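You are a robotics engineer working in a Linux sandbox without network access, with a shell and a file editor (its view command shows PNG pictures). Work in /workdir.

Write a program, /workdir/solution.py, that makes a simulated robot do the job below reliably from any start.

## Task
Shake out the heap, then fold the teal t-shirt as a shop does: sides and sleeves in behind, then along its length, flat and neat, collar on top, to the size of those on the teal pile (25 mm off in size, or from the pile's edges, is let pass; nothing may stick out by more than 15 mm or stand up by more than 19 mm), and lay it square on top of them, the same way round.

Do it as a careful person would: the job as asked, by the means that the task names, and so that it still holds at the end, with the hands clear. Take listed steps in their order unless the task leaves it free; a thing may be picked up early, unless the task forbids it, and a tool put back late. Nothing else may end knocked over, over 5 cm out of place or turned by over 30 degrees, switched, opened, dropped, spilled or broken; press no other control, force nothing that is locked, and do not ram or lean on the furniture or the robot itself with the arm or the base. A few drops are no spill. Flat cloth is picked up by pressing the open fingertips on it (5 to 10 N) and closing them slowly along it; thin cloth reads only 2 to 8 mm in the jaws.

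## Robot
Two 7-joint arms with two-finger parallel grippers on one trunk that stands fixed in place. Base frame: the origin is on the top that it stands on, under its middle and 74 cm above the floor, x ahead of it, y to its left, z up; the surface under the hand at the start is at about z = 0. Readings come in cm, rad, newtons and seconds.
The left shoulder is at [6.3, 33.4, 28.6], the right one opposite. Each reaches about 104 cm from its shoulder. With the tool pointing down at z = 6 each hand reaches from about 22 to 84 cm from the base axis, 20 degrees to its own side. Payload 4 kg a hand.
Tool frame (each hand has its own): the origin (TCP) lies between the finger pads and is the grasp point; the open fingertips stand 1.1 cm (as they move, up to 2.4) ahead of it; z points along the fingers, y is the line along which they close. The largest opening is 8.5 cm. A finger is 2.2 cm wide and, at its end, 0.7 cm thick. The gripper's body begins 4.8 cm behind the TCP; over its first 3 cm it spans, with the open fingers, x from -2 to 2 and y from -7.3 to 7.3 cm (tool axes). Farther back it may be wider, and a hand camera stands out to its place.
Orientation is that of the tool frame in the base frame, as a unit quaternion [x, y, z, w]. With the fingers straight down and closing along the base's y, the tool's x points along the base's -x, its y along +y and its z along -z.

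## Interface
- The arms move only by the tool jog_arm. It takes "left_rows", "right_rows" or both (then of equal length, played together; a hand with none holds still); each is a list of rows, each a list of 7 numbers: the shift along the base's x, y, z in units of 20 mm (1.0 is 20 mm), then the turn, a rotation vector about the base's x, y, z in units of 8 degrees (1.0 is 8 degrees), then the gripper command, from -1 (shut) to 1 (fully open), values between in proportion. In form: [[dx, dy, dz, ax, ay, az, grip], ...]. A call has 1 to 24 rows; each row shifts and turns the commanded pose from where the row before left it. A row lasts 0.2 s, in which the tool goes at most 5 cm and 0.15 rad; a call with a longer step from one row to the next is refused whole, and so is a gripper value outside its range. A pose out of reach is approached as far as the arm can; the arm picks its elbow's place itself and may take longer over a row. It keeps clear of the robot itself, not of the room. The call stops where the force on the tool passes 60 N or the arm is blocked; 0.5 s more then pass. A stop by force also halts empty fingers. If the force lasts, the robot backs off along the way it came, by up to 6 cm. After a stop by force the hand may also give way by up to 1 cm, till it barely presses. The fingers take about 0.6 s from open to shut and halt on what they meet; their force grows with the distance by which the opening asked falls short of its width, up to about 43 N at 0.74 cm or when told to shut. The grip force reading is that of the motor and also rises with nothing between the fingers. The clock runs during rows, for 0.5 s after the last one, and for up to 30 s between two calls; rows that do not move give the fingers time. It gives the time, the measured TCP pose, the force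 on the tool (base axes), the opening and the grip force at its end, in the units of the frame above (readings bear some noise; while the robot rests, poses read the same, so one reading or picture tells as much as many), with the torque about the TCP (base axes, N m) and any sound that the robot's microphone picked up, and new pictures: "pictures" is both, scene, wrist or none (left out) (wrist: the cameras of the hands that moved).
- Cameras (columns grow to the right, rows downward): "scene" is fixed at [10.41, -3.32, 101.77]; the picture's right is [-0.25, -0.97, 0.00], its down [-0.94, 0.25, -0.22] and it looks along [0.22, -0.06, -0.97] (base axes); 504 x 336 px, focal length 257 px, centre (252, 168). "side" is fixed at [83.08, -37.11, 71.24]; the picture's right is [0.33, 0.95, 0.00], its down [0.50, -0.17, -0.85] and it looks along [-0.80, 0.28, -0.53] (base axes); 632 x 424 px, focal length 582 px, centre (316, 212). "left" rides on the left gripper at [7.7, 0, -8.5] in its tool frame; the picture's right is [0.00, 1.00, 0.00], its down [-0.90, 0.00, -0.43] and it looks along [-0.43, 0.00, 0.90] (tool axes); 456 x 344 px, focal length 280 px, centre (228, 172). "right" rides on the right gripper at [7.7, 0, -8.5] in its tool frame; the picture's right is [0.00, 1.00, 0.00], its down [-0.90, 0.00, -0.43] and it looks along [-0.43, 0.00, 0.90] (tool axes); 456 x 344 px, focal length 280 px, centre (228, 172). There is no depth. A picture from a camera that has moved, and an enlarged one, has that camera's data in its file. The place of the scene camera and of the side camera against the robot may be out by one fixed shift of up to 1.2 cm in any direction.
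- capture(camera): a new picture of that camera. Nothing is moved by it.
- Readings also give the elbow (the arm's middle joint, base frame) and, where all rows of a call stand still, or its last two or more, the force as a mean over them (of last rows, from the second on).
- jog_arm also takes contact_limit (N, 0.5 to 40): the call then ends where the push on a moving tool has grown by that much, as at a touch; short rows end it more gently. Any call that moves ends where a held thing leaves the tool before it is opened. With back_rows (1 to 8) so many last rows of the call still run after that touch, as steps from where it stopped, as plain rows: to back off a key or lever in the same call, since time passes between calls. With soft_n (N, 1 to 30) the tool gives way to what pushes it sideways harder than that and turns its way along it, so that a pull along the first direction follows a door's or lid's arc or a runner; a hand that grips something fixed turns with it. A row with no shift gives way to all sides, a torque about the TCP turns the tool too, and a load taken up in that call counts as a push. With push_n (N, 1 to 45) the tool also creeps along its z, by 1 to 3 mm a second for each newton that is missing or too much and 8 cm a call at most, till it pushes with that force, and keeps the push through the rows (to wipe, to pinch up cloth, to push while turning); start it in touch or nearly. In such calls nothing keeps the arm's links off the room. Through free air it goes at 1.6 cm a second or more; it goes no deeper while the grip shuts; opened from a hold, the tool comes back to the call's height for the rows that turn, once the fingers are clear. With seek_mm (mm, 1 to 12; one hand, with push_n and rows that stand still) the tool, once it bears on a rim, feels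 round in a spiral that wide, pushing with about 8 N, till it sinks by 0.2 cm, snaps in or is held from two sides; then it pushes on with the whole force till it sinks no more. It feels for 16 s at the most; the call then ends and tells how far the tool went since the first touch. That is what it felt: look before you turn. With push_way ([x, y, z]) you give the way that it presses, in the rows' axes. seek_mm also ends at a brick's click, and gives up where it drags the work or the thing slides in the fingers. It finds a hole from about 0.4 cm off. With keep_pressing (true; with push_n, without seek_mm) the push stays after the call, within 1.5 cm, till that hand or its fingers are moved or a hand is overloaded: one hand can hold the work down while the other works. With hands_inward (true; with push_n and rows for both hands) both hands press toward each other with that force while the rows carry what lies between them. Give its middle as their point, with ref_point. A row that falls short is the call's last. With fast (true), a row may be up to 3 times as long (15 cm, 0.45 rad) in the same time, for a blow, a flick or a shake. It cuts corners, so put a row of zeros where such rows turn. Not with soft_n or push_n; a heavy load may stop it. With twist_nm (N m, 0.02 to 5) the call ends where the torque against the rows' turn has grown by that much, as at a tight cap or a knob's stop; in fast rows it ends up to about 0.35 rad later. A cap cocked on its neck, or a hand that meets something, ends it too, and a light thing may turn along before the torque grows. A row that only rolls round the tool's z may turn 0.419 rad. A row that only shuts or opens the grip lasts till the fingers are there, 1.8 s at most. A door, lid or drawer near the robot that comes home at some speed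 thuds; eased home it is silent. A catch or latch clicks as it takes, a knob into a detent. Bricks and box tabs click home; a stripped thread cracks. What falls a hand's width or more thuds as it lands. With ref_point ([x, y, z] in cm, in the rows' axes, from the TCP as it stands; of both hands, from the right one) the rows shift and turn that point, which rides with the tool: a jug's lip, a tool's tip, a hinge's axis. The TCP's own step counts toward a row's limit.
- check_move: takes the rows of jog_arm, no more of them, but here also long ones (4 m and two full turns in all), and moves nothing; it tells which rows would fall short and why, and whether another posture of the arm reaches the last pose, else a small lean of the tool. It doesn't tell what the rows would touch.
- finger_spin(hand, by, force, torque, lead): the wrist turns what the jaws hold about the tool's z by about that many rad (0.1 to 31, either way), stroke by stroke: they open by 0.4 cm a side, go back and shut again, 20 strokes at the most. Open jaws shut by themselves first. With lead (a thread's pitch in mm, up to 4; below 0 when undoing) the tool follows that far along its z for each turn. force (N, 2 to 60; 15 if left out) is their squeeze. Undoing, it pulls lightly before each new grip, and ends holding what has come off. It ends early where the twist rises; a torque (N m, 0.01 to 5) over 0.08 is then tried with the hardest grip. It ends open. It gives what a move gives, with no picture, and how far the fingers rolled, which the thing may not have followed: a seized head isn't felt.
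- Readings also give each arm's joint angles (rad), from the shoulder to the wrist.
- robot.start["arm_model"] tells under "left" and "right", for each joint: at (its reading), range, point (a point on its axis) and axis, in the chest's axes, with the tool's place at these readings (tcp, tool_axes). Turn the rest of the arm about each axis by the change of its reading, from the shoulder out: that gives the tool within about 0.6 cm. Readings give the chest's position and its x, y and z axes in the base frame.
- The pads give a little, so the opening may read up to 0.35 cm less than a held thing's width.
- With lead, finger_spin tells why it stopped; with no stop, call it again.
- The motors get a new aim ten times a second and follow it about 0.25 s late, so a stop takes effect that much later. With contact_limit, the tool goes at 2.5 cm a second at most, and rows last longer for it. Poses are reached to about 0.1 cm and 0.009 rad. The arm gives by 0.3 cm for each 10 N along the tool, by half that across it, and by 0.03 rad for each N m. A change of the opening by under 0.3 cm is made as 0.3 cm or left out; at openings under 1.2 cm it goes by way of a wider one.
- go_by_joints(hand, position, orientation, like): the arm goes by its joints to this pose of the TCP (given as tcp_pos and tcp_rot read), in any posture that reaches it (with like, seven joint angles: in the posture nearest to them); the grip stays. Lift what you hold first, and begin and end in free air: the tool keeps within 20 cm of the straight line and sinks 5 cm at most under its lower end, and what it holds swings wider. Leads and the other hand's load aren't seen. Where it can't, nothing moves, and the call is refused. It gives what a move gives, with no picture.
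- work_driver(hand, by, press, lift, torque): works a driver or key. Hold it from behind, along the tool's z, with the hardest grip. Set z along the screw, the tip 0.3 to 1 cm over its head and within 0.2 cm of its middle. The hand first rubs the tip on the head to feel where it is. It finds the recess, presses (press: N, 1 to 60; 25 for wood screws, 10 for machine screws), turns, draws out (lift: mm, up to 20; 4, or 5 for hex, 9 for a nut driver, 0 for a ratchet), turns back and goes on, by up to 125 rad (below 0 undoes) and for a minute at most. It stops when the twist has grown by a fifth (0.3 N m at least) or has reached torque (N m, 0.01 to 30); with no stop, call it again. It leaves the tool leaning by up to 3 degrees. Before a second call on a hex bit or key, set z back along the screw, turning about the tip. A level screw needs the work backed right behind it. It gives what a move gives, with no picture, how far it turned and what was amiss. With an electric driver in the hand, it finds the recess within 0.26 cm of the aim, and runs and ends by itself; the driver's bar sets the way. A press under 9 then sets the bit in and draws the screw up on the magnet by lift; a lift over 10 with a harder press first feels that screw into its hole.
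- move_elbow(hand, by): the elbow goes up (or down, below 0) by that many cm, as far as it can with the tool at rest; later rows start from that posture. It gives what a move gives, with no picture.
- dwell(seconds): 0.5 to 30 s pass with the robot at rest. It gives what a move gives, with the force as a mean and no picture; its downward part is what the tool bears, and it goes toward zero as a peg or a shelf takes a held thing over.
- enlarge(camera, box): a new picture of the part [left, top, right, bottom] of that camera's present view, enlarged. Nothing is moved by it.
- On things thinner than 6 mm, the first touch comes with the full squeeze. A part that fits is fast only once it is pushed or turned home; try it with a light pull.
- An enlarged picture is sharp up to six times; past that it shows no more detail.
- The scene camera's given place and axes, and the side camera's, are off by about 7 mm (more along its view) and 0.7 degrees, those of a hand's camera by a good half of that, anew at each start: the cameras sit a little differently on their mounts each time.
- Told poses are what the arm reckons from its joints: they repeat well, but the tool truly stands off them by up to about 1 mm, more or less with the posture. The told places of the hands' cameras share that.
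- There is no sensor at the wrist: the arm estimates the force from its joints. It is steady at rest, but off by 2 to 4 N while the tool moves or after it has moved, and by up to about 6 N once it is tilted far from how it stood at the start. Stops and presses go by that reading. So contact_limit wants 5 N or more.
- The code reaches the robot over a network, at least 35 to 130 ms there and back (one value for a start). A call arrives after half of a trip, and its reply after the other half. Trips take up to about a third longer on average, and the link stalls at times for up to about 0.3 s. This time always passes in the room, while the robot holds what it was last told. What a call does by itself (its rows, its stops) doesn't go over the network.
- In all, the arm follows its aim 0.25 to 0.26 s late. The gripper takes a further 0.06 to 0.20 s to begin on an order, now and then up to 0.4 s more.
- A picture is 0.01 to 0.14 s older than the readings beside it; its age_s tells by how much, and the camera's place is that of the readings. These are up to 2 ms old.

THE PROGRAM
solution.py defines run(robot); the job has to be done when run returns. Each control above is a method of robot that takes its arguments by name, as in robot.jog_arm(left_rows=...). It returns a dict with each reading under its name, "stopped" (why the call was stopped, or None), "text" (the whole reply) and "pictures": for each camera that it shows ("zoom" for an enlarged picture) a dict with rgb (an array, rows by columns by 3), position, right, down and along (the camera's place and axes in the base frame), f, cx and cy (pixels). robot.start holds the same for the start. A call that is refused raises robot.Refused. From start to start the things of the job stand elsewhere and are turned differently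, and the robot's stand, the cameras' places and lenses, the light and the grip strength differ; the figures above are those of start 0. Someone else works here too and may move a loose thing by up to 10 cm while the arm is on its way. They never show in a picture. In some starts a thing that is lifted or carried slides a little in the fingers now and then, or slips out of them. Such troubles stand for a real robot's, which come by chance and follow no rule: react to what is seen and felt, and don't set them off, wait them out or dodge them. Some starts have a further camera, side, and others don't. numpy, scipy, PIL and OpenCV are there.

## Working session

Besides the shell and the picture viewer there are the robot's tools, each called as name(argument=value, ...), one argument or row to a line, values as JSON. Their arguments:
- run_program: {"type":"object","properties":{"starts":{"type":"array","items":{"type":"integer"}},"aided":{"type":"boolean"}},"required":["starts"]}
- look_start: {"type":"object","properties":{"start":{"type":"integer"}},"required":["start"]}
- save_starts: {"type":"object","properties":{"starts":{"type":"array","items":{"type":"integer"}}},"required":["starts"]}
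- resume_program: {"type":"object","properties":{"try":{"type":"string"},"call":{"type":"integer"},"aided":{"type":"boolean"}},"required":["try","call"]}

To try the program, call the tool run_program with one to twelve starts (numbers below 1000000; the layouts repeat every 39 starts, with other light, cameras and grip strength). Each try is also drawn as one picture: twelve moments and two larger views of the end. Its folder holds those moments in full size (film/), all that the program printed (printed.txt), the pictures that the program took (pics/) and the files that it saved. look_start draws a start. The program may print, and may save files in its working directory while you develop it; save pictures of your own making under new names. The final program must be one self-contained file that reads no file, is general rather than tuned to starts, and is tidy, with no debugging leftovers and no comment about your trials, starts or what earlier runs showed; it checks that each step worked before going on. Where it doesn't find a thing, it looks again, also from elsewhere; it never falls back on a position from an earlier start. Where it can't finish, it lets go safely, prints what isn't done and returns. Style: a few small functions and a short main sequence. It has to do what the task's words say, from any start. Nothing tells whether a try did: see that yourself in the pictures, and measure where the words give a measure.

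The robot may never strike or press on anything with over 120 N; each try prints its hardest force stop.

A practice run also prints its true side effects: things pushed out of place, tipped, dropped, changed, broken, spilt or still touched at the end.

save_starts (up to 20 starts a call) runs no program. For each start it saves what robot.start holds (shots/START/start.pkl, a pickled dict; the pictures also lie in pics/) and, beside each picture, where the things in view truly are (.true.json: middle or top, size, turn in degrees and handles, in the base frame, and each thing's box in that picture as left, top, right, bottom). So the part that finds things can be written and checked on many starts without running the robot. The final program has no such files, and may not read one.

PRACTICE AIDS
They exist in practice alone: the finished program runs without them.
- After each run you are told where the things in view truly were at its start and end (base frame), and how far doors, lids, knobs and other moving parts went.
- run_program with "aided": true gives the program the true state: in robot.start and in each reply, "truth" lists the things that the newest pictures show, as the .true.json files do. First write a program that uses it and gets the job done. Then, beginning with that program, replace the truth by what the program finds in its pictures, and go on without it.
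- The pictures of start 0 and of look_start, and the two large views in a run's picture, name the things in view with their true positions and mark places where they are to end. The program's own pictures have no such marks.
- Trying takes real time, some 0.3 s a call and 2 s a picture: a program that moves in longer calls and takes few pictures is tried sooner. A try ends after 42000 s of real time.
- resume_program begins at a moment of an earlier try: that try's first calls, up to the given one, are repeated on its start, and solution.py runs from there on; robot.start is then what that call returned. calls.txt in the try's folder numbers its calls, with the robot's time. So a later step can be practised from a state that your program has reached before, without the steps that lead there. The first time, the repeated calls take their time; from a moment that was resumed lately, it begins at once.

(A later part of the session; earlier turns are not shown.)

View /workdir/start0/pics/000_scene.png

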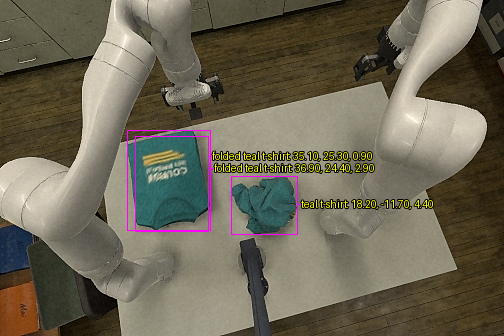

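```bash
cd /workdir; grep -h PIC runs/012_start0/log.txt | cut -c1-60; python tools/rp.py /tmp/a.png 4 0.8 ortho 12 0,1,2,13,19,21,23,30 'lay_diagonal|spread-overview' ; python tools/rp.py /tmp/b.png 4 0.8 ortho 7 1,5,7,12,34 '(flat1|flat2|strip|packet)_right'; cat runs/012_start0/log.txt | cut -c1-200 | head -120
```

```text
4 PIC find_pile-look_left [[27.6, -12.3, 0.4], [16.8, -13.4,
9 PIC find_pile-look_left [[27.6, -12.3, 0.4], [16.8, -13.4,
12 PIC lift_heap-overview_right [[27.6, -12.3, 0.4], [16.8, 
16 PIC lift_heap-find_tip_left [[27.6, -12.3, 0.4], [16.8, -
25 PIC catch_lowest_right [[55.3, -13.6, 29.6], [50.0, -7.3,
27 PIC catch_lowest_right [[55.4, -13.5, 29.6], [50.0, -7.2,
36 PIC lay_diagonal-look_left [[52.0, -53.6, 13.0], [32.6, -
52 PIC spread-overview_right [[12.7, -67.0, 1.6], [51.9, -69
62 PIC dragged_scene [[37.2, -65.8, 0.3], [19.8, -66.5, 16.3
63 PIC dragged_side [[37.2, -65.8, 0.3], [19.8, -66.5, 16.3]
65 PIC folded_scene [[37.6, -65.8, 0.2], [43.7, -66.3, 0.2],
66 PIC folded_side [[37.6, -65.8, 0.2], [43.7, -66.3, 0.2], 
72 PIC fold_sides-overview_right [[37.6, -65.8, 0.2], [43.6,
84 PIC up_scene [[59.1, -11.1, 3.6], [67.8, 7.8, 7.2], [63.5
85 PIC up_side [[59.1, -11.3, 3.6], [67.7, 8.3, 7.3], [63.3,
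87 PIC over_side [[35.1, 12.2, 4.6], [31.2, 32.6, 5.0], [24.
89 PIC hem_side [[35.0, 12.5, 4.6], [31.1, 32.5, 4.1], [52.7
91 PIC put_side [[34.9, 12.6, 4.7], [31.1, 32.5, 4.1], [50.0
94 PIC spread_side [[34.9, 12.6, 4.7], [31.2, 32.4, 4.1], [4
99 PIC end0_left [[34.9, 12.6, 4.7], [31.2, 32.4, 4.1], [49.
101 PIC end1_left [[34.9, 12.6, 4.7], [31.2, 32.4, 4.1], [49
102 PIC end_side [[34.9, 12.6, 4.7], [31.2, 32.4, 4.1], [49.
105 PIC endlow_right [[34.9, 12.6, 4.7], [31.2, 32.4, 4.1], 
114 PIC post0_left [[34.9, 12.6, 4.6], [31.2, 32.4, 4.1], [4
116 PIC post1_left [[34.9, 12.6, 4.6], [31.2, 32.4, 4.1], [4
117 PIC post_side [[34.9, 12.6, 4.6], [31.2, 32.4, 4.1], [49
120 PIC postlow_right [[34.9, 12.6, 4.6], [31.2, 32.4, 4.1],
start 0 {'xmax': 22, 'width': 27.5, 'ridge': 5.0, 'lean': 25, 'taut': 2.0, 'half': 7.5, 'u0': 8, 'cams': (45, 135), 'seq': 1, 'pinch_splay': (0, 0), 'splay': (15, 15), 'opening': 5.0, 'slack': 0, 'gat
1 go t=9.2 real=8 | [45.86, 3.22, 38.56] F[0.1, 0.0, 0.1] w8.52/0.0 | [45.01, -49.97, 45.02] F[0.4, 0.6, 0.1] w8.52/0.0 
2 go t=17.5 real=13 | [44.02, 11.97, 48.03] F[-0.9, 0.0, 1.5] w8.52/0.0 | [45.01, -49.98, 45.02] F[0.5, 0.7, 0.1] w8.52/0.0 
3 find_pile/look/move t=19.8 real=15 | [34.48, 25.99, 59.04] F[-0.6, 0.4, 3.0] w8.52/0.1 | [45.01, -50.0, 45.0] F[0.4, 0.7, -0.2] w8.52/0.1 
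4 PIC find_pile-look_left [[27.6, -12.3, 0.4], [16.8, -13.4, 0.2], [28.1, -0.2, 1.2], [24.0, -18.6, 0.1]] neck [7.7, -6.9, 0.4] open 0.12 top 14.5 box [[26.0, -20.1, 0.3], [26.8, 2.0, 0.7], [11.3, -0.
5 find_pile/feel_height/move t=23.4 real=19 | [36.41, 24.74, 14.1] F[-1.5, -0.5, 0.5] w0.0/33.5 | [45.01, -50.01, 44.99] F[0.4, 0.7, -0.1] w8.52/0.1 
6 find_pile/feel_height t=27.5 real=24 | [36.49, 24.85, 6.25] F[-0.8, 0.2, -0.4] w0.0/33.4 | [45.01, -50.0, 45.0] F[0.4, 0.8, -0.1] w8.52/0.1 STOP stopped in row 18 (left hand): the force on the tool 
7 find_pile/feel_height/move t=29.0 real=27 | [36.32, 24.69, 20.02] F[-0.5, 0.3, -0.5] w0.0/34.0 | [45.02, -50.0, 44.99] F[0.4, 0.8, -0.1] w8.52/0.1 
8 find_pile/look/move t=30.9 real=28 | [33.67, 24.77, 47.63] F[-0.4, 0.4, 2.0] w8.48/0.0 | [45.02, -50.0, 44.99] F[0.4, 0.8, -0.2] w8.52/0.0 
9 PIC find_pile-look_left [[27.6, -12.3, 0.4], [16.8, -13.4, 0.2], [28.1, -0.2, 1.2], [24.0, -18.6, 0.1]] neck [7.7, -6.9, 0.4] open 0.12 top 14.5 box [[26.0, -20.1, 0.3], [26.8, 2.0, 0.7], [11.3, -0.
## pile pile={middle=[36.8, 24.6, 0.0] heading=-0.0 length=35.1 width=28.2 top=3.85 far=57.0 collar_y=1.6}
## true [([36.9, 24.4, 2.9], 90.0)]
10 lift_heap/overview/move t=32.6 real=30 | [38.02, 30.68, 41.99] F[-0.3, -0.9, 0.7] w8.48/0.1 | [39.98, -31.34, 44.99] F[0.9, 2.0, -0.9] w8.52/0.0 
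11 lift_heap/overview/look/move t=34.3 real=31 | [38.01, 30.64, 41.99] F[-0.3, -1.0, 0.7] w8.48/0.0 | [34.42, -31.43, 62.11] F[0.4, 1.8, -1.6] w8.52/0.0 
12 PIC lift_heap-overview_right [[27.6, -12.3, 0.4], [16.8, -13.4, 0.2], [28.1, -0.2, 1.2], [24.0, -18.6, 0.1]] neck [7.7, -6.9, 0.4] open 0.12 top 14.5 box [[26.0, -20.1, 0.3], [26.8, 2.0, 0.7], [11.
13 lift_heap/overview/move t=36.1 real=33 | [38.0, 30.64, 42.0] F[-0.3, -0.9, 0.7] w8.48/0.0 | [42.04, -36.02, 39.93] F[0.0, 0.6, 0.1] w8.52/0.0 
14 lift_heap/go t=40.3 real=36 | [38.01, 30.64, 42.0] F[-0.2, -1.0, 0.6] w8.48/0.2 | [57.98, -40.04, 26.98] F[0.5, -0.9, -4.9] w8.52/0.0 
15 lift_heap/find_tip/look/move t=43.6 real=39 | [25.44, -7.72, 44.89] F[-0.6, 0.1, -0.4] w8.48/0.0 | [57.97, -40.0, 26.98] F[0.6, -1.0, -4.9] w8.52/0.0 
16 PIC lift_heap-find_tip_left [[27.6, -12.3, 0.4], [16.8, -13.4, 0.2], [28.1, -0.2, 1.2], [24.0, -18.6, 0.1]] neck [7.7, -6.9, 0.4] open 0.12 top 14.5 box [[26.0, -20.1, 0.3], [26.8, 2.0, 0.7], [11.3
17 lift_heap/pinch/move t=47.0 real=41 | [24.42, -0.58, 9.86] F[-0.2, -0.8, -1.6] w5.0/0.0 | [57.97, -40.0, 26.99] F[0.6, -1.0, -4.9] w8.52/0.1 
18 lift_heap/pinch/move t=48.3 real=59 | [24.48, -0.52, 2.79] F[0.2, 0.1, 0.4] w5.0/0.1 | [57.97, -40.0, 27.0] F[0.5, -1.0, -4.9] w8.52/0.0 
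19 lift_heap/pinch t=56.2 real=284 | [24.53, -0.56, 2.65] F[0.0, -0.4, 6.7] w0.8/10.8 | [57.97, -40.0, 26.99] F[0.5, -1.0, -5.0] w8.52/0.0 
20 lift_heap/pinch/set_grip t=57.2 real=308 | [24.53, -0.56, 2.65] F[0.1, -0.4, 6.6] w0.8/10.2 | [57.97, -40.0, 26.99] F[0.6, -1.0, -5.0] w8.52/0.1 
21 lift_heap/move t=62.5 real=460 | [46.73, -5.15, 90.85] F[1.1, -3.1, -0.1] w0.8/8.4 | [57.97, -40.0, 26.99] F[0.6, -1.0, -5.1] w8.52/0.0 
22 lift_heap/move t=63.8 real=489 | [47.83, -5.89, 98.7] F[0.8, -1.9, 1.0] w0.8/9.1 | [57.97, -40.0, 27.0] F[0.6, -0.9, -4.9] w8.52/0.0 
23 lift_heap/shake t=65.8 real=534 | [47.9, -5.98, 98.6] F[-0.7, -2.9, 1.5] w0.8/8.9 | [57.97, -40.0, 27.0] F[0.6, -0.9, -5.0] w8.52/0.0 
24 catch_lowest t=67.3 real=565 | [47.92, -5.97, 98.66] F[-1.0, -2.9, 1.0] w0.8/8.8 | [57.97, -40.0, 26.99] F[0.6, -0.9, -5.0] w8.52/0.0 
25 PIC catch_lowest_right [[55.3, -13.6, 29.6], [50.0, -7.3, 51.3], [50.5, -7.2, 96.2], [49.1, -3.0, 40.1]] neck [58.8, -2.7, 75.0] open 0.07 top 101.9 box [[41.5, -11.9, 43.7], [59.9, -9.4, 47.7], [6
26 catch_lowest/move t=69.9 real=613 | [47.89, -5.95, 98.68] F[-1.0, -2.9, 1.1] w0.8/8.8 | [51.91, -19.4, 35.5] F[1.2, -2.3, -5.4] w8.52/0.0 
27 PIC catch_lowest_right [[55.4, -13.5, 29.6], [50.0, -7.2, 51.3], [50.5, -7.2, 96.2], [49.1, -3.0, 40.1]] neck [58.8, -2.7, 75.1] open 0.07 top 102.0 box [[41.5, -11.9, 43.7], [60.0, -9.4, 47.7], [6
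## tip first=[54.8, -4.6, 33.6] tip=[55.0, -13.6, 30.4]
28 catch_lowest/move t=71.7 real=644 | [47.91, -5.97, 98.66] F[-1.0, -2.9, 1.0] w0.8/8.9 | [55.18, -13.1, 32.35] F[0.8, -1.3, -5.0] w8.52/0.0 
29 catch_lowest/set_grip t=75.0 real=704 | [47.91, -5.96, 98.67] F[-1.0, -2.9, 1.0] w0.8/9.0 | [55.18, -13.13, 32.35] F[1.1, -1.5, -4.8] w0.28/42.6 
## caught length=68.95
30 lay_diagonal/move t=78.7 real=780 | [25.0, 10.63, 54.07] F[0.1, 0.0, -0.6] w0.76/8.3 | [24.87, -51.18, 54.11] F[-0.5, 1.6, -1.8] w0.28/43.0 
31 lay_diagonal/shake t=80.2 real=808 | [24.97, 10.67, 54.03] F[-0.3, -0.7, -0.6] w0.76/7.2 | [24.94, -51.22, 53.97] F[0.7, 2.4, -1.1] w0.28/42.7 
32 lay_diagonal/move t=83.9 real=876 | [52.07, 10.58, 13.09] F[0.2, 0.0, -0.8] w0.76/7.7 | [52.0, -51.34, 13.18] F[0.3, 0.0, -1.5] w0.28/42.6 
33 lay_diagonal/set_grip t=85.4 real=911 | [52.08, 10.58, 13.1] F[0.3, 0.1, -0.6] w5.16/0.0 | [51.99, -51.34, 13.17] F[0.3, 0.1, -1.5] w0.28/42.4 
34 lay_diagonal/move t=87.0 real=946 | [45.9, 4.56, 29.99] F[-1.2, 0.6, 0.0] w8.52/0.1 | [51.99, -51.33, 13.17] F[0.4, 0.0, -1.4] w0.28/42.5 
35 lay_diagonal/look/move t=88.7 real=981 | [29.27, -11.99, 41.75] F[0.1, 0.7, 1.6] w8.52/0.0 | [51.99, -51.34, 13.17] F[0.3, 0.0, -1.4] w0.28/42.9 
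36 PIC lay_diagonal-look_left [[52.0, -53.6, 13.0], [32.6, -28.0, 1.1], [49.9, 16.3, 5.4], [25.2, -32.6, 0.1]] neck [36.1, 2.0, 0.2] open 0.4 top 15.1 box [[52.1, -53.8, 11.8], [54.4, 13.7, 5.3], [40.
## diagonal neck=[35.7, 1.4, 0.0] heading=-43.21 score=0.79
37 spread/pinch/move t=91.3 real=1030 | [26.08, -18.41, 9.76] F[-0.4, -1.7, -0.3] w5.04/0.1 | [52.0, -51.34, 13.18] F[0.3, 0.0, -1.5] w0.28/42.3 
38 spread/pinch/move t=92.5 real=1051 | [26.09, -18.35, 2.82] F[-0.6, -0.6, -0.9] w5.04/0.1 | [52.0, -51.33, 13.17] F[0.3, 0.0, -1.5] w0.28/42.2 
39 spread/pinch t=96.0 real=1126 | [26.24, -18.42, 2.69] F[0.7, 0.3, 6.7] w0.28/42.7 | [51.99, -51.34, 13.17] F[0.4, 0.0, -1.5] w0.28/43.1 
40 spread/pinch/set_grip t=97.0 real=1150 | [26.24, -18.42, 2.69] F[0.8, 0.2, 6.7] w0.28/41.8 | [52.0, -51.34, 13.17] F[0.4, 0.0, -1.5] w0.28/43.0 
41 spread/move t=101.1 real=1220 | [41.82, -6.8, 58.59] F[-1.2, -0.8, -0.8] w0.28/42.7 | [42.02, -60.92, 60.52] F[1.1, 1.9, -1.8] w0.28/42.8 
42 spread/stretch t=105.5 real=1291 | [41.71, -7.23, 58.53] F[-0.2, -4.6, 0.0] w0.28/41.6 | [42.16, -69.43, 60.46] F[-0.3, 6.3, -2.3] w0.28/43.1 STOP stopped in row 9 (right hand): the force on the to
43 spread/move t=106.5 real=1304 | [41.99, -6.81, 58.99] F[-1.0, -3.2, -0.7] w0.28/42.2 | [41.89, -68.48, 60.46] F[1.4, 3.9, -1.3] w0.28/42.3 
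44 spread/shake t=109.7 real=1352 | [41.99, -6.77, 59.06] F[1.0, -4.2, 0.0] w0.28/42.4 | [41.9, -68.5, 60.43] F[0.7, 5.0, -1.3] w0.28/43.2 
45 spread/move t=115.0 real=1438 | [24.49, -7.04, 9.46] F[-1.7, -4.1, 0.6] w0.28/42.0 | [24.19, -68.25, 10.76] F[1.1, 5.1, 0.4] w0.28/42.9 
46 spread/move t=116.2 real=1461 | [14.19, -7.13, 3.61] F[-0.7, -3.5, 2.1] w0.28/42.1 | [13.93, -68.3, 4.98] F[1.7, 5.4, -0.3] w0.28/43.1 
47 spread/release/set_grip t=117.5 real=1479 | [13.99, -6.78, 3.51] F[-0.2, -0.6, 1.6] w3.48/0.1 | [13.94, -68.46, 5.07] F[0.5, 1.5, -1.3] w3.48/0.0 
48 spread/release/move t=119.0 real=1493 | [14.01, -6.81, 9.49] F[-1.0, -1.5, -0.4] w3.48/0.1 | [14.01, -68.5, 11.13] F[0.8, 1.1, -0.6] w3.48/0.1 
49 spread/release/move t=120.2 real=1504 | [14.01, -6.78, 19.59] F[0.1, -1.4, 0.1] w3.48/0.0 | [13.85, -68.47, 21.02] F[1.2, 0.8, -2.0] w3.48/0.1 
50 spread/overview/move t=123.8 real=1538 | [37.94, 30.61, 41.92] F[-2.1, -0.5, -0.7] w8.48/0.1 | [40.09, -31.44, 45.02] F[0.1, 0.4, 0.7] w8.52/0.0 
51 spread/overview/look/move t=126.1 real=1560 | [37.94, 30.63, 41.93] F[-2.1, -0.4, -0.7] w8.48/0.0 | [34.41, -31.34, 62.05] F[0.2, 0.5, -0.8] w8.52/0.0 
52 PIC spread-overview_right [[12.7, -67.0, 1.6], [51.9, -69.0, 0.2], [61.5, -18.5, -9.8], [22.3, -16.1, 0.1]] neck [35.0, -2.4, 0.2] open 0.84 top 2.8 box [[53.0, -68.9, 0.2], [57.7, -9.7, 0.1], [14.
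53 spread/overview/move t=128.7 real=1582 | [37.95, 30.63, 41.92] F[-2.0, -0.4, -0.8] w8.48/0.0 | [41.95, -36.02, 40.21] F[1.3, 0.4, -0.4] w8.52/0.1 
## flat neck=[34.2, -3.2, 0.0] heading=-93.39 score=0.88 far=[52.7, -61.1, 0.0] shoulder=[47.7, -7.8, 0.0] hem=[43.0, -66.0, 0.0] yellow=57.69
54 fold_sides/pinch/move t=132.5 real=1622 | [47.75, -7.6, 10.03] F[-1.0, 0.1, 0.3] w5.0/0.1 | [43.09, -65.91, 9.82] F[0.7, -0.4, 0.5] w5.0/0.1 
55 fold_sides/pinch/move t=134.4 real=1641 | [47.57, -7.88, 2.86] F[-0.3, -0.4, -0.2] w5.0/0.0 | [43.0, -66.1, 2.77] F[0.3, 1.4, 0.3] w5.0/0.1 
56 fold_sides/pinch t=137.6 real=1692 | [47.76, -8.09, 2.65] F[-0.9, -0.1, 7.0] w0.24/42.8 | [43.09, -66.17, 2.68] F[0.4, 0.9, 6.2] w0.28/43.3 
57 fold_sides/pinch/set_grip t=138.5 real=1710 | [47.76, -8.09, 2.65] F[-0.9, -0.2, 6.9] w0.24/42.9 | [43.09, -66.17, 2.68] F[0.4, 0.9, 6.1] w0.28/42.2 
58 fold_sides/move t=142.1 real=1762 | [47.88, -4.3, 57.36] F[-0.8, -1.5, 0.6] w0.24/42.8 | [47.8, -61.33, 57.49] F[-0.2, 0.3, -1.1] w0.28/43.3 
59 fold_sides/move t=143.0 real=1774 | [47.91, -4.38, 58.03] F[-0.5, -1.7, 0.6] w0.24/42.5 | [48.09, -64.79, 58.07] F[-1.5, 2.0, -0.5] w0.28/42.4 
60 fold_sides/shake t=145.0 real=1800 | [47.98, -4.31, 58.07] F[0.0, -2.3, 1.7] w0.24/42.8 | [48.05, -64.81, 58.0] F[0.3, 1.4, -0.6] w0.28/42.3 
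61 fold_sides/move t=150.8 real=1883 | [18.04, -4.38, 25.97] F[0.3, -0.9, 0.2] w0.24/42.9 | [18.14, -64.79, 26.03] F[0.1, 1.5, -0.1] w0.28/42.3 
62 PIC dragged_scene [[37.2, -65.8, 0.3], [19.8, -66.5, 16.3], [24.8, -12.4, 3.1], [48.3, -13.8, 0.9]] neck [18.8, -0.7, 11.5] open 0.45 top 24.8 box [[38.2, -65.9, 1.2], [48.3, -13.8, 0.9], [16.6, 1.
63 PIC dragged_side [[37.2, -65.8, 0.3], [19.8, -66.5, 16.3], [24.7, -12.4, 3.0], [48.3, -13.8, 0.9]] neck [18.8, -0.7, 11.5] open 0.45 top 24.8 box [[38.2, -65.9, 1.2], [48.3, -13.8, 0.9], [16.7, 1.9
64 fold_sides/move t=155.7 real=2006 | [51.37, -4.4, 3.57] F[-0.7, -1.0, -1.0] w0.24/42.2 | [51.22, -64.87, 3.63] F[0.9, 0.8, -0.5] w0.24/41.7 
65 PIC folded_scene [[37.6, -65.8, 0.2], [43.7, -66.3, 0.2], [32.4, -12.3, 0.5], [48.5, -13.7, 0.1]] neck [39.1, -0.3, 0.2] open 0.5 top 2.9 box [[26.9, -67.0, 1.9], [50.8, -67.0, 2.4], [50.8, -1.1, 1
66 PIC folded_side [[37.6, -65.8, 0.2], [43.7, -66.3, 0.2], [32.4, -12.3, 0.5], [48.5, -13.7, 0.1]] neck [39.1, -0.3, 0.2] open 0.5 top 2.9 box [[26.9, -67.0, 1.9], [50.8, -67.0, 2.4], [50.8, -1.1, 1.
67 fold_sides/release/set_grip t=157.0 real=2034 | [51.37, -4.4, 3.57] F[-0.6, -0.8, -1.4] w2.52/0.1 | [51.22, -64.88, 3.63] F[1.2, 0.2, -0.5] w2.44/0.1 
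68 fold_sides/release/move t=159.5 real=2057 | [55.35, -4.39, 10.0] F[-0.2, -0.4, -0.3] w2.52/0.0 | [55.27, -64.83, 10.09] F[0.6, -0.6, -0.7] w2.44/0.0 
69 fold_sides/release/move t=161.0 real=2058 | [55.37, -4.36, 20.11] F[-0.6, -0.2, 0.9] w2.52/0.0 | [55.18, -64.91, 20.15] F[0.3, 1.0, 0.0] w2.44/0.1 
70 fold_sides/overview/move t=164.7 real=2061 | [37.98, 30.51, 42.0] F[-0.2, -0.9, -0.5] w8.48/0.0 | [40.11, -31.43, 44.95] F[1.1, -0.5, -0.4] w8.52/0.1 
71 fold_sides/overview/look/move t=166.4 real=2063 | [37.98, 30.5, 41.98] F[-0.2, -0.9, -0.5] w8.48/0.0 | [34.35, -31.38, 62.08] F[0.6, -0.4, -1.2] w8.52/0.2 
72 PIC fold_sides-overview_right [[37.6, -65.8, 0.2], [43.6, -66.3, 0.2], [32.4, -12.3, 0.6], [48.5, -13.8, 0.1]] neck [39.1, -0.3, 0.2] open 0.5 top 2.9 box [[26.9, -67.0, 1.9], [51.3, -66.9, 0.9], [
73 fold_sides/overview/move t=169.0 real=2066 | [37.98, 30.51, 41.98] F[-0.1, -0.8, -0.5] w8.48/0.1 | [42.0, -35.96, 40.12] F[1.7, 0.6, -0.9] w8.52/0.1 
## strip neck=[38.3, -1.2, 0.0] score=0.93 off=0.17 box={middle=[38.1, -33.5, 0.0] heading=90.0 length=68.1 width=25.8} widths=[25.3, 25.3, 25.3, 26.2, 25.6, 25.6, 25.6] mids=[0.1, 0.1, -0.1, 0.0, -0.
74 take_shoulders/pinch/move t=172.4 real=2069 | [37.98, 30.5, 41.98] F[-0.2, -0.8, -0.5] w8.48/0.0 | [30.77, -7.0, 10.12] F[0.3, -0.2, -0.6] w5.0/0.1 
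75 take_shoulders/pinch/move t=173.7 real=2081 | [37.97, 30.51, 41.99] F[-0.2, -0.8, -0.5] w8.48/0.0 | [30.69, -7.0, 3.14] F[1.0, 1.4, 0.0] w5.0/0.1 
76 take_shoulders/pinch t=177.6 real=2179 | [37.97, 30.51, 41.99] F[-0.2, -0.8, -0.4] w8.48/0.0 | [30.79, -7.0, 2.83] F[0.8, -0.7, 6.3] w0.2/43.3 
77 take_shoulders/pinch/set_grip t=178.6 real=2204 | [37.97, 30.51, 41.98] F[-0.2, -0.8, -0.6] w8.48/0.0 | [30.79, -7.0, 2.83] F[0.8, -0.7, 6.3] w0.2/42.8 
78 take_shoulders/move t=180.1 real=2258 | [37.98, 30.51, 41.97] F[-0.1, -0.8, -0.5] w8.48/0.2 | [30.68, -7.01, 4.72] F[-0.2, 0.7, -1.3] w0.2/43.2 
79 take_shoulders/pinch/move t=184.0 real=2423 | [45.71, -6.88, 10.18] F[-0.3, -0.3, -0.2] w5.0/0.1 | [30.71, -6.99, 4.73] F[-0.2, 1.0, -1.2] w0.2/42.7 
80 take_shoulders/pinch/move t=185.3 real=2469 | [45.76, -7.0, 3.14] F[1.2, -1.6, 0.6] w5.0/0.1 | [30.71, -6.98, 4.74] F[-0.2, 1.0, -1.2] w0.2/42.6 
81 take_shoulders/pinch t=189.0 real=2628 | [45.84, -7.03, 2.91] F[0.2, -0.1, 7.5] w0.16/33.8 | [30.73, -6.98, 4.74] F[0.5, 1.1, -1.3] w0.2/42.9 
82 take_shoulders/pinch/set_grip t=190.0 real=2657 | [45.84, -7.03, 2.91] F[0.2, -0.1, 7.4] w0.16/34.1 | [30.72, -6.98, 4.74] F[0.5, 1.1, -1.2] w0.2/43.5 
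83 lay_on_pile/move t=195.2 real=2782 | [58.8, 5.37, 67.06] F[-0.5, 0.0, 1.5] w0.16/33.4 | [49.06, -6.13, 67.36] F[0.6, -0.1, -2.1] w0.2/42.9 
84 PIC up_scene [[59.1, -11.1, 3.6], [67.8, 7.8, 7.2], [63.5, 11.9, 40.4], [48.6, -12.9, 38.9]] neck [53.5, 4.3, 54.8] open 0.12 top 66.5 box [[57.1, -13.2, 3.8], [72.0, 1.7, 9.8], [63.5, 11.9, 40.4],
85 PIC up_side [[59.1, -11.3, 3.6], [67.7, 8.3, 7.3], [63.3, 11.9, 40.4], [48.3, -12.9, 38.9]] neck [53.6, 4.3, 54.8] open 0.12 top 66.5 box [[56.4, -13.3, 2.2], [71.8, 2.1, 9.7], [63.3, 11.9, 40.4], 
86 lay_on_pile/move t=199.2 real=2869 | [26.1, 32.08, 66.28] F[0.1, -0.8, 0.9] w0.16/33.0 | [26.01, 17.15, 66.4] F[0.4, -1.5, -2.8] w0.2/43.1 
87 PIC over_side [[35.1, 12.2, 4.6], [31.2, 32.6, 5.0], [24.2, 38.2, 38.4], [28.2, 10.9, 38.1]] neck [21.3, 26.8, 53.1] open 0.14 top 65.4 box [[25.4, 10.5, 34.0], [40.1, 11.9, 4.2], [31.7, 39.5, 7.4]
88 lay_on_pile/move t=203.2 real=2957 | [58.39, 32.03, 35.09] F[0.1, -0.6, 0.3] w0.12/33.1 | [58.45, 17.1, 34.99] F[-0.1, -0.4, -1.6] w0.2/43.2 
89 PIC hem_side [[35.0, 12.5, 4.6], [31.1, 32.5, 4.1], [52.7, 40.5, 7.5], [58.2, 11.2, 6.8]] neck [51.8, 26.1, 22.5] open 0.26 top 33.5 box [[29.9, 10.2, 4.9], [58.9, 11.7, 14.7], [58.6, 38.5, 7.5], [
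90 lay_on_pile/move t=207.2 real=3080 | [27.02, 32.15, 7.97] F[1.7, -1.5, 1.5] w0.12/32.9 | [27.04, 17.09, 8.01] F[2.0, 0.8, -0.2] w0.2/43.3 
91 PIC put_side [[34.9, 12.6, 4.7], [31.1, 32.5, 4.1], [50.0, 40.8, 2.3], [51.4, 8.8, 0.1]] neck [33.1, 25.3, 7.7] open 0.24 top 9.6 box [[29.8, 10.4, 5.0], [53.8, 7.8, 1.5], [52.1, 41.9, 2.8], [32.2,
92 lay_on_pile/let_go/move t=208.0 real=3113 | [27.05, 32.2, 7.32] F[1.7, -2.3, 2.7] w0.12/33.0 | [27.06, 17.1, 7.28] F[1.0, 0.6, 1.4] w0.2/42.5 
93 lay_on_pile/let_go t=209.6 real=3167 | [25.32, 33.94, 6.91] F[1.8, -1.4, 0.5] w5.52/0.1 | [25.27, 15.36, 6.93] F[0.9, -0.2, -2.5] w5.48/0.2 
94 PIC spread_side [[34.9, 12.6, 4.7], [31.2, 32.4, 4.1], [49.9, 40.7, 2.0], [51.4, 8.8, 0.1]] neck [33.2, 25.1, 7.8] open 0.24 top 9.5 box [[32.5, 8.0, 4.2], [53.7, 7.7, 1.4], [51.9, 42.0, 2.4], [32.
95 lay_on_pile/let_go/move t=211.1 real=3207 | [25.3, 33.96, 14.97] F[0.6, -0.8, -1.5] w5.52/0.1 | [25.32, 15.34, 14.94] F[0.4, 0.8, -1.3] w5.48/0.0 
96 lay_on_pile/let_go/move t=213.0 real=3208 | [25.33, 39.87, 22.99] F[-0.1, -0.5, -1.3] w5.52/0.0 | [25.41, 9.4, 22.89] F[0.8, 0.4, -1.5] w5.48/0.1 
97 inspect/move t=216.9 real=3212 | [41.96, 28.68, 34.92] F[-1.1, 0.2, -0.1] w8.52/0.0 | [42.01, -25.01, 35.11] F[0.2, 0.9, 0.0] w8.52/0.1 
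98 inspect/look/move t=218.3 real=3213 | [28.65, 24.58, 39.23] F[-0.2, -0.2, 1.9] w8.52/0.1 | [42.01, -24.94, 35.08] F[0.2, 1.2, 0.0] w8.52/0.2 
99 PIC end0_left [[34.9, 12.6, 4.7], [31.2, 32.4, 4.1], [49.9, 40.6, 1.9], [51.4, 8.8, 0.1]] neck [33.2, 25.1, 7.9] open 0.24 top 9.5 box [[32.5, 8.0, 4.2], [53.8, 7.7, 1.4], [52.0, 41.9, 2.3], [32.2,
100 inspect/look/move t=220.3 real=3216 | [39.1, 24.59, 40.14] F[-0.5, -0.1, 1.9] w8.52/0.1 | [42.01, -24.94, 35.08] F[0.0, 1.1, 0.0] w8.52/0.0 
101 PIC end1_left [[34.9, 12.6, 4.7], [31.2, 32.4, 4.1], [49.9, 40.6, 1.9], [51.4, 8.8, 0.1]] neck [33.2, 25.1, 7.9] open 0.24 top 9.5 box [[32.5, 8.0, 4.2], [53.8, 7.7, 1.4], [52.0, 41.9, 2.3], [32.2
102 PIC end_side [[34.9, 12.6, 4.7], [31.2, 32.4, 4.1], [49.9, 40.6, 1.9], [51.4, 8.8, 0.1]] neck [33.2, 25.1, 7.9] open 0.24 top 9.5 box [[32.5, 8.0, 4.2], [53.8, 7.7, 1.4], [52.0, 41.9, 2.3], [32.2,
103 inspect/move t=223.7 real=3220 | [39.11, 24.6, 40.13] F[-0.5, -0.1, 1.8] w8.52/0.1 | [38.82, -19.39, 25.98] F[0.6, 1.5, -1.9] w8.52/0.1 
104 inspect/look/move t=225.1 real=3221 | [39.1, 24.6, 40.14] F[-0.8, -0.2, 2.1] w8.52/0.0 | [38.13, -10.02, 12.17] F[2.2, -1.8, -1.4] w8.52/0.1 
105 PIC endlow_right [[34.9, 12.6, 4.7], [31.2, 32.4, 4.1], [49.9, 40.6, 1.9], [51.4, 8.8, 0.1]] neck [33.2, 25.1, 7.9] open 0.24 top 9.5 box [[32.5, 8.0, 4.2], [53.8, 7.7, 1.4], [52.0, 41.9, 2.3], [3
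106 inspect/move t=228.1 real=3225 | [39.11, 24.59, 40.13] F[-0.8, -0.3, 2.0] w8.52/0.1 | [42.0, -24.93, 35.04] F[0.5, 0.5, -0.8] w8.52/0.0 
107 pat_down/move t=232.3 real=3228 | [26.86, 36.66, 20.01] F[0.0, 0.1, 1.3] w8.52/0.0 | [26.8, 12.46, 20.01] F[0.8, 0.9, 0.6] w8.52/0.0 
108 pat_down/move t=238.4 real=3370 | [43.79, 36.58, 9.07] F[-1.1, 0.8, 0.3] w8.52/0.0 | [43.67, 12.75, 9.11] F[0.4, 0.4, -0.7] w8.52/0.2 
109 pat_down/move t=243.9 real=3450 | [53.26, 33.64, 9.12] F[0.6, 0.9, 0.3] w8.52/0.0 | [53.14, 15.66, 9.0] F[0.9, 0.9, -0.1] w8.52/0.0 
110 pat_down/move t=244.7 real=3456 | [53.23, 33.57, 12.09] F[-0.2, 0.0, 0.1] w8.52/0.1 | [53.09, 15.67, 11.99] F[0.5, 1.3, -1.5] w8.52/0.0 
111 pat_down/move t=245.9 real=3458 | [53.25, 33.64, 22.08] F[-0.7, -1.3, 0.2] w8.52/0.0 | [53.3, 15.6, 22.1] F[0.5, 1.1, -0.4] w8.52/0.1 
112 inspect/move t=249.3 real=3461 | [42.1, 28.68, 34.96] F[0.2, 0.4, -1.2] w8.52/0.1 | [42.0, -24.91, 35.08] F[0.8, 0.2, -1.2] w8.52/0.0 Traceback (most recent call last):
  File "/workdir/tools/rp.py", line 34, in <module>
    save(out,tile(ims,n))
             ~~~~^^^^^^^
  File "/workdir/tools/common.py", line 24, in tile
    h=max(i.shape[0] for i in ims); w=max(i.shape[1] for i in ims)
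ValueError: max() iterable argument is empty
```

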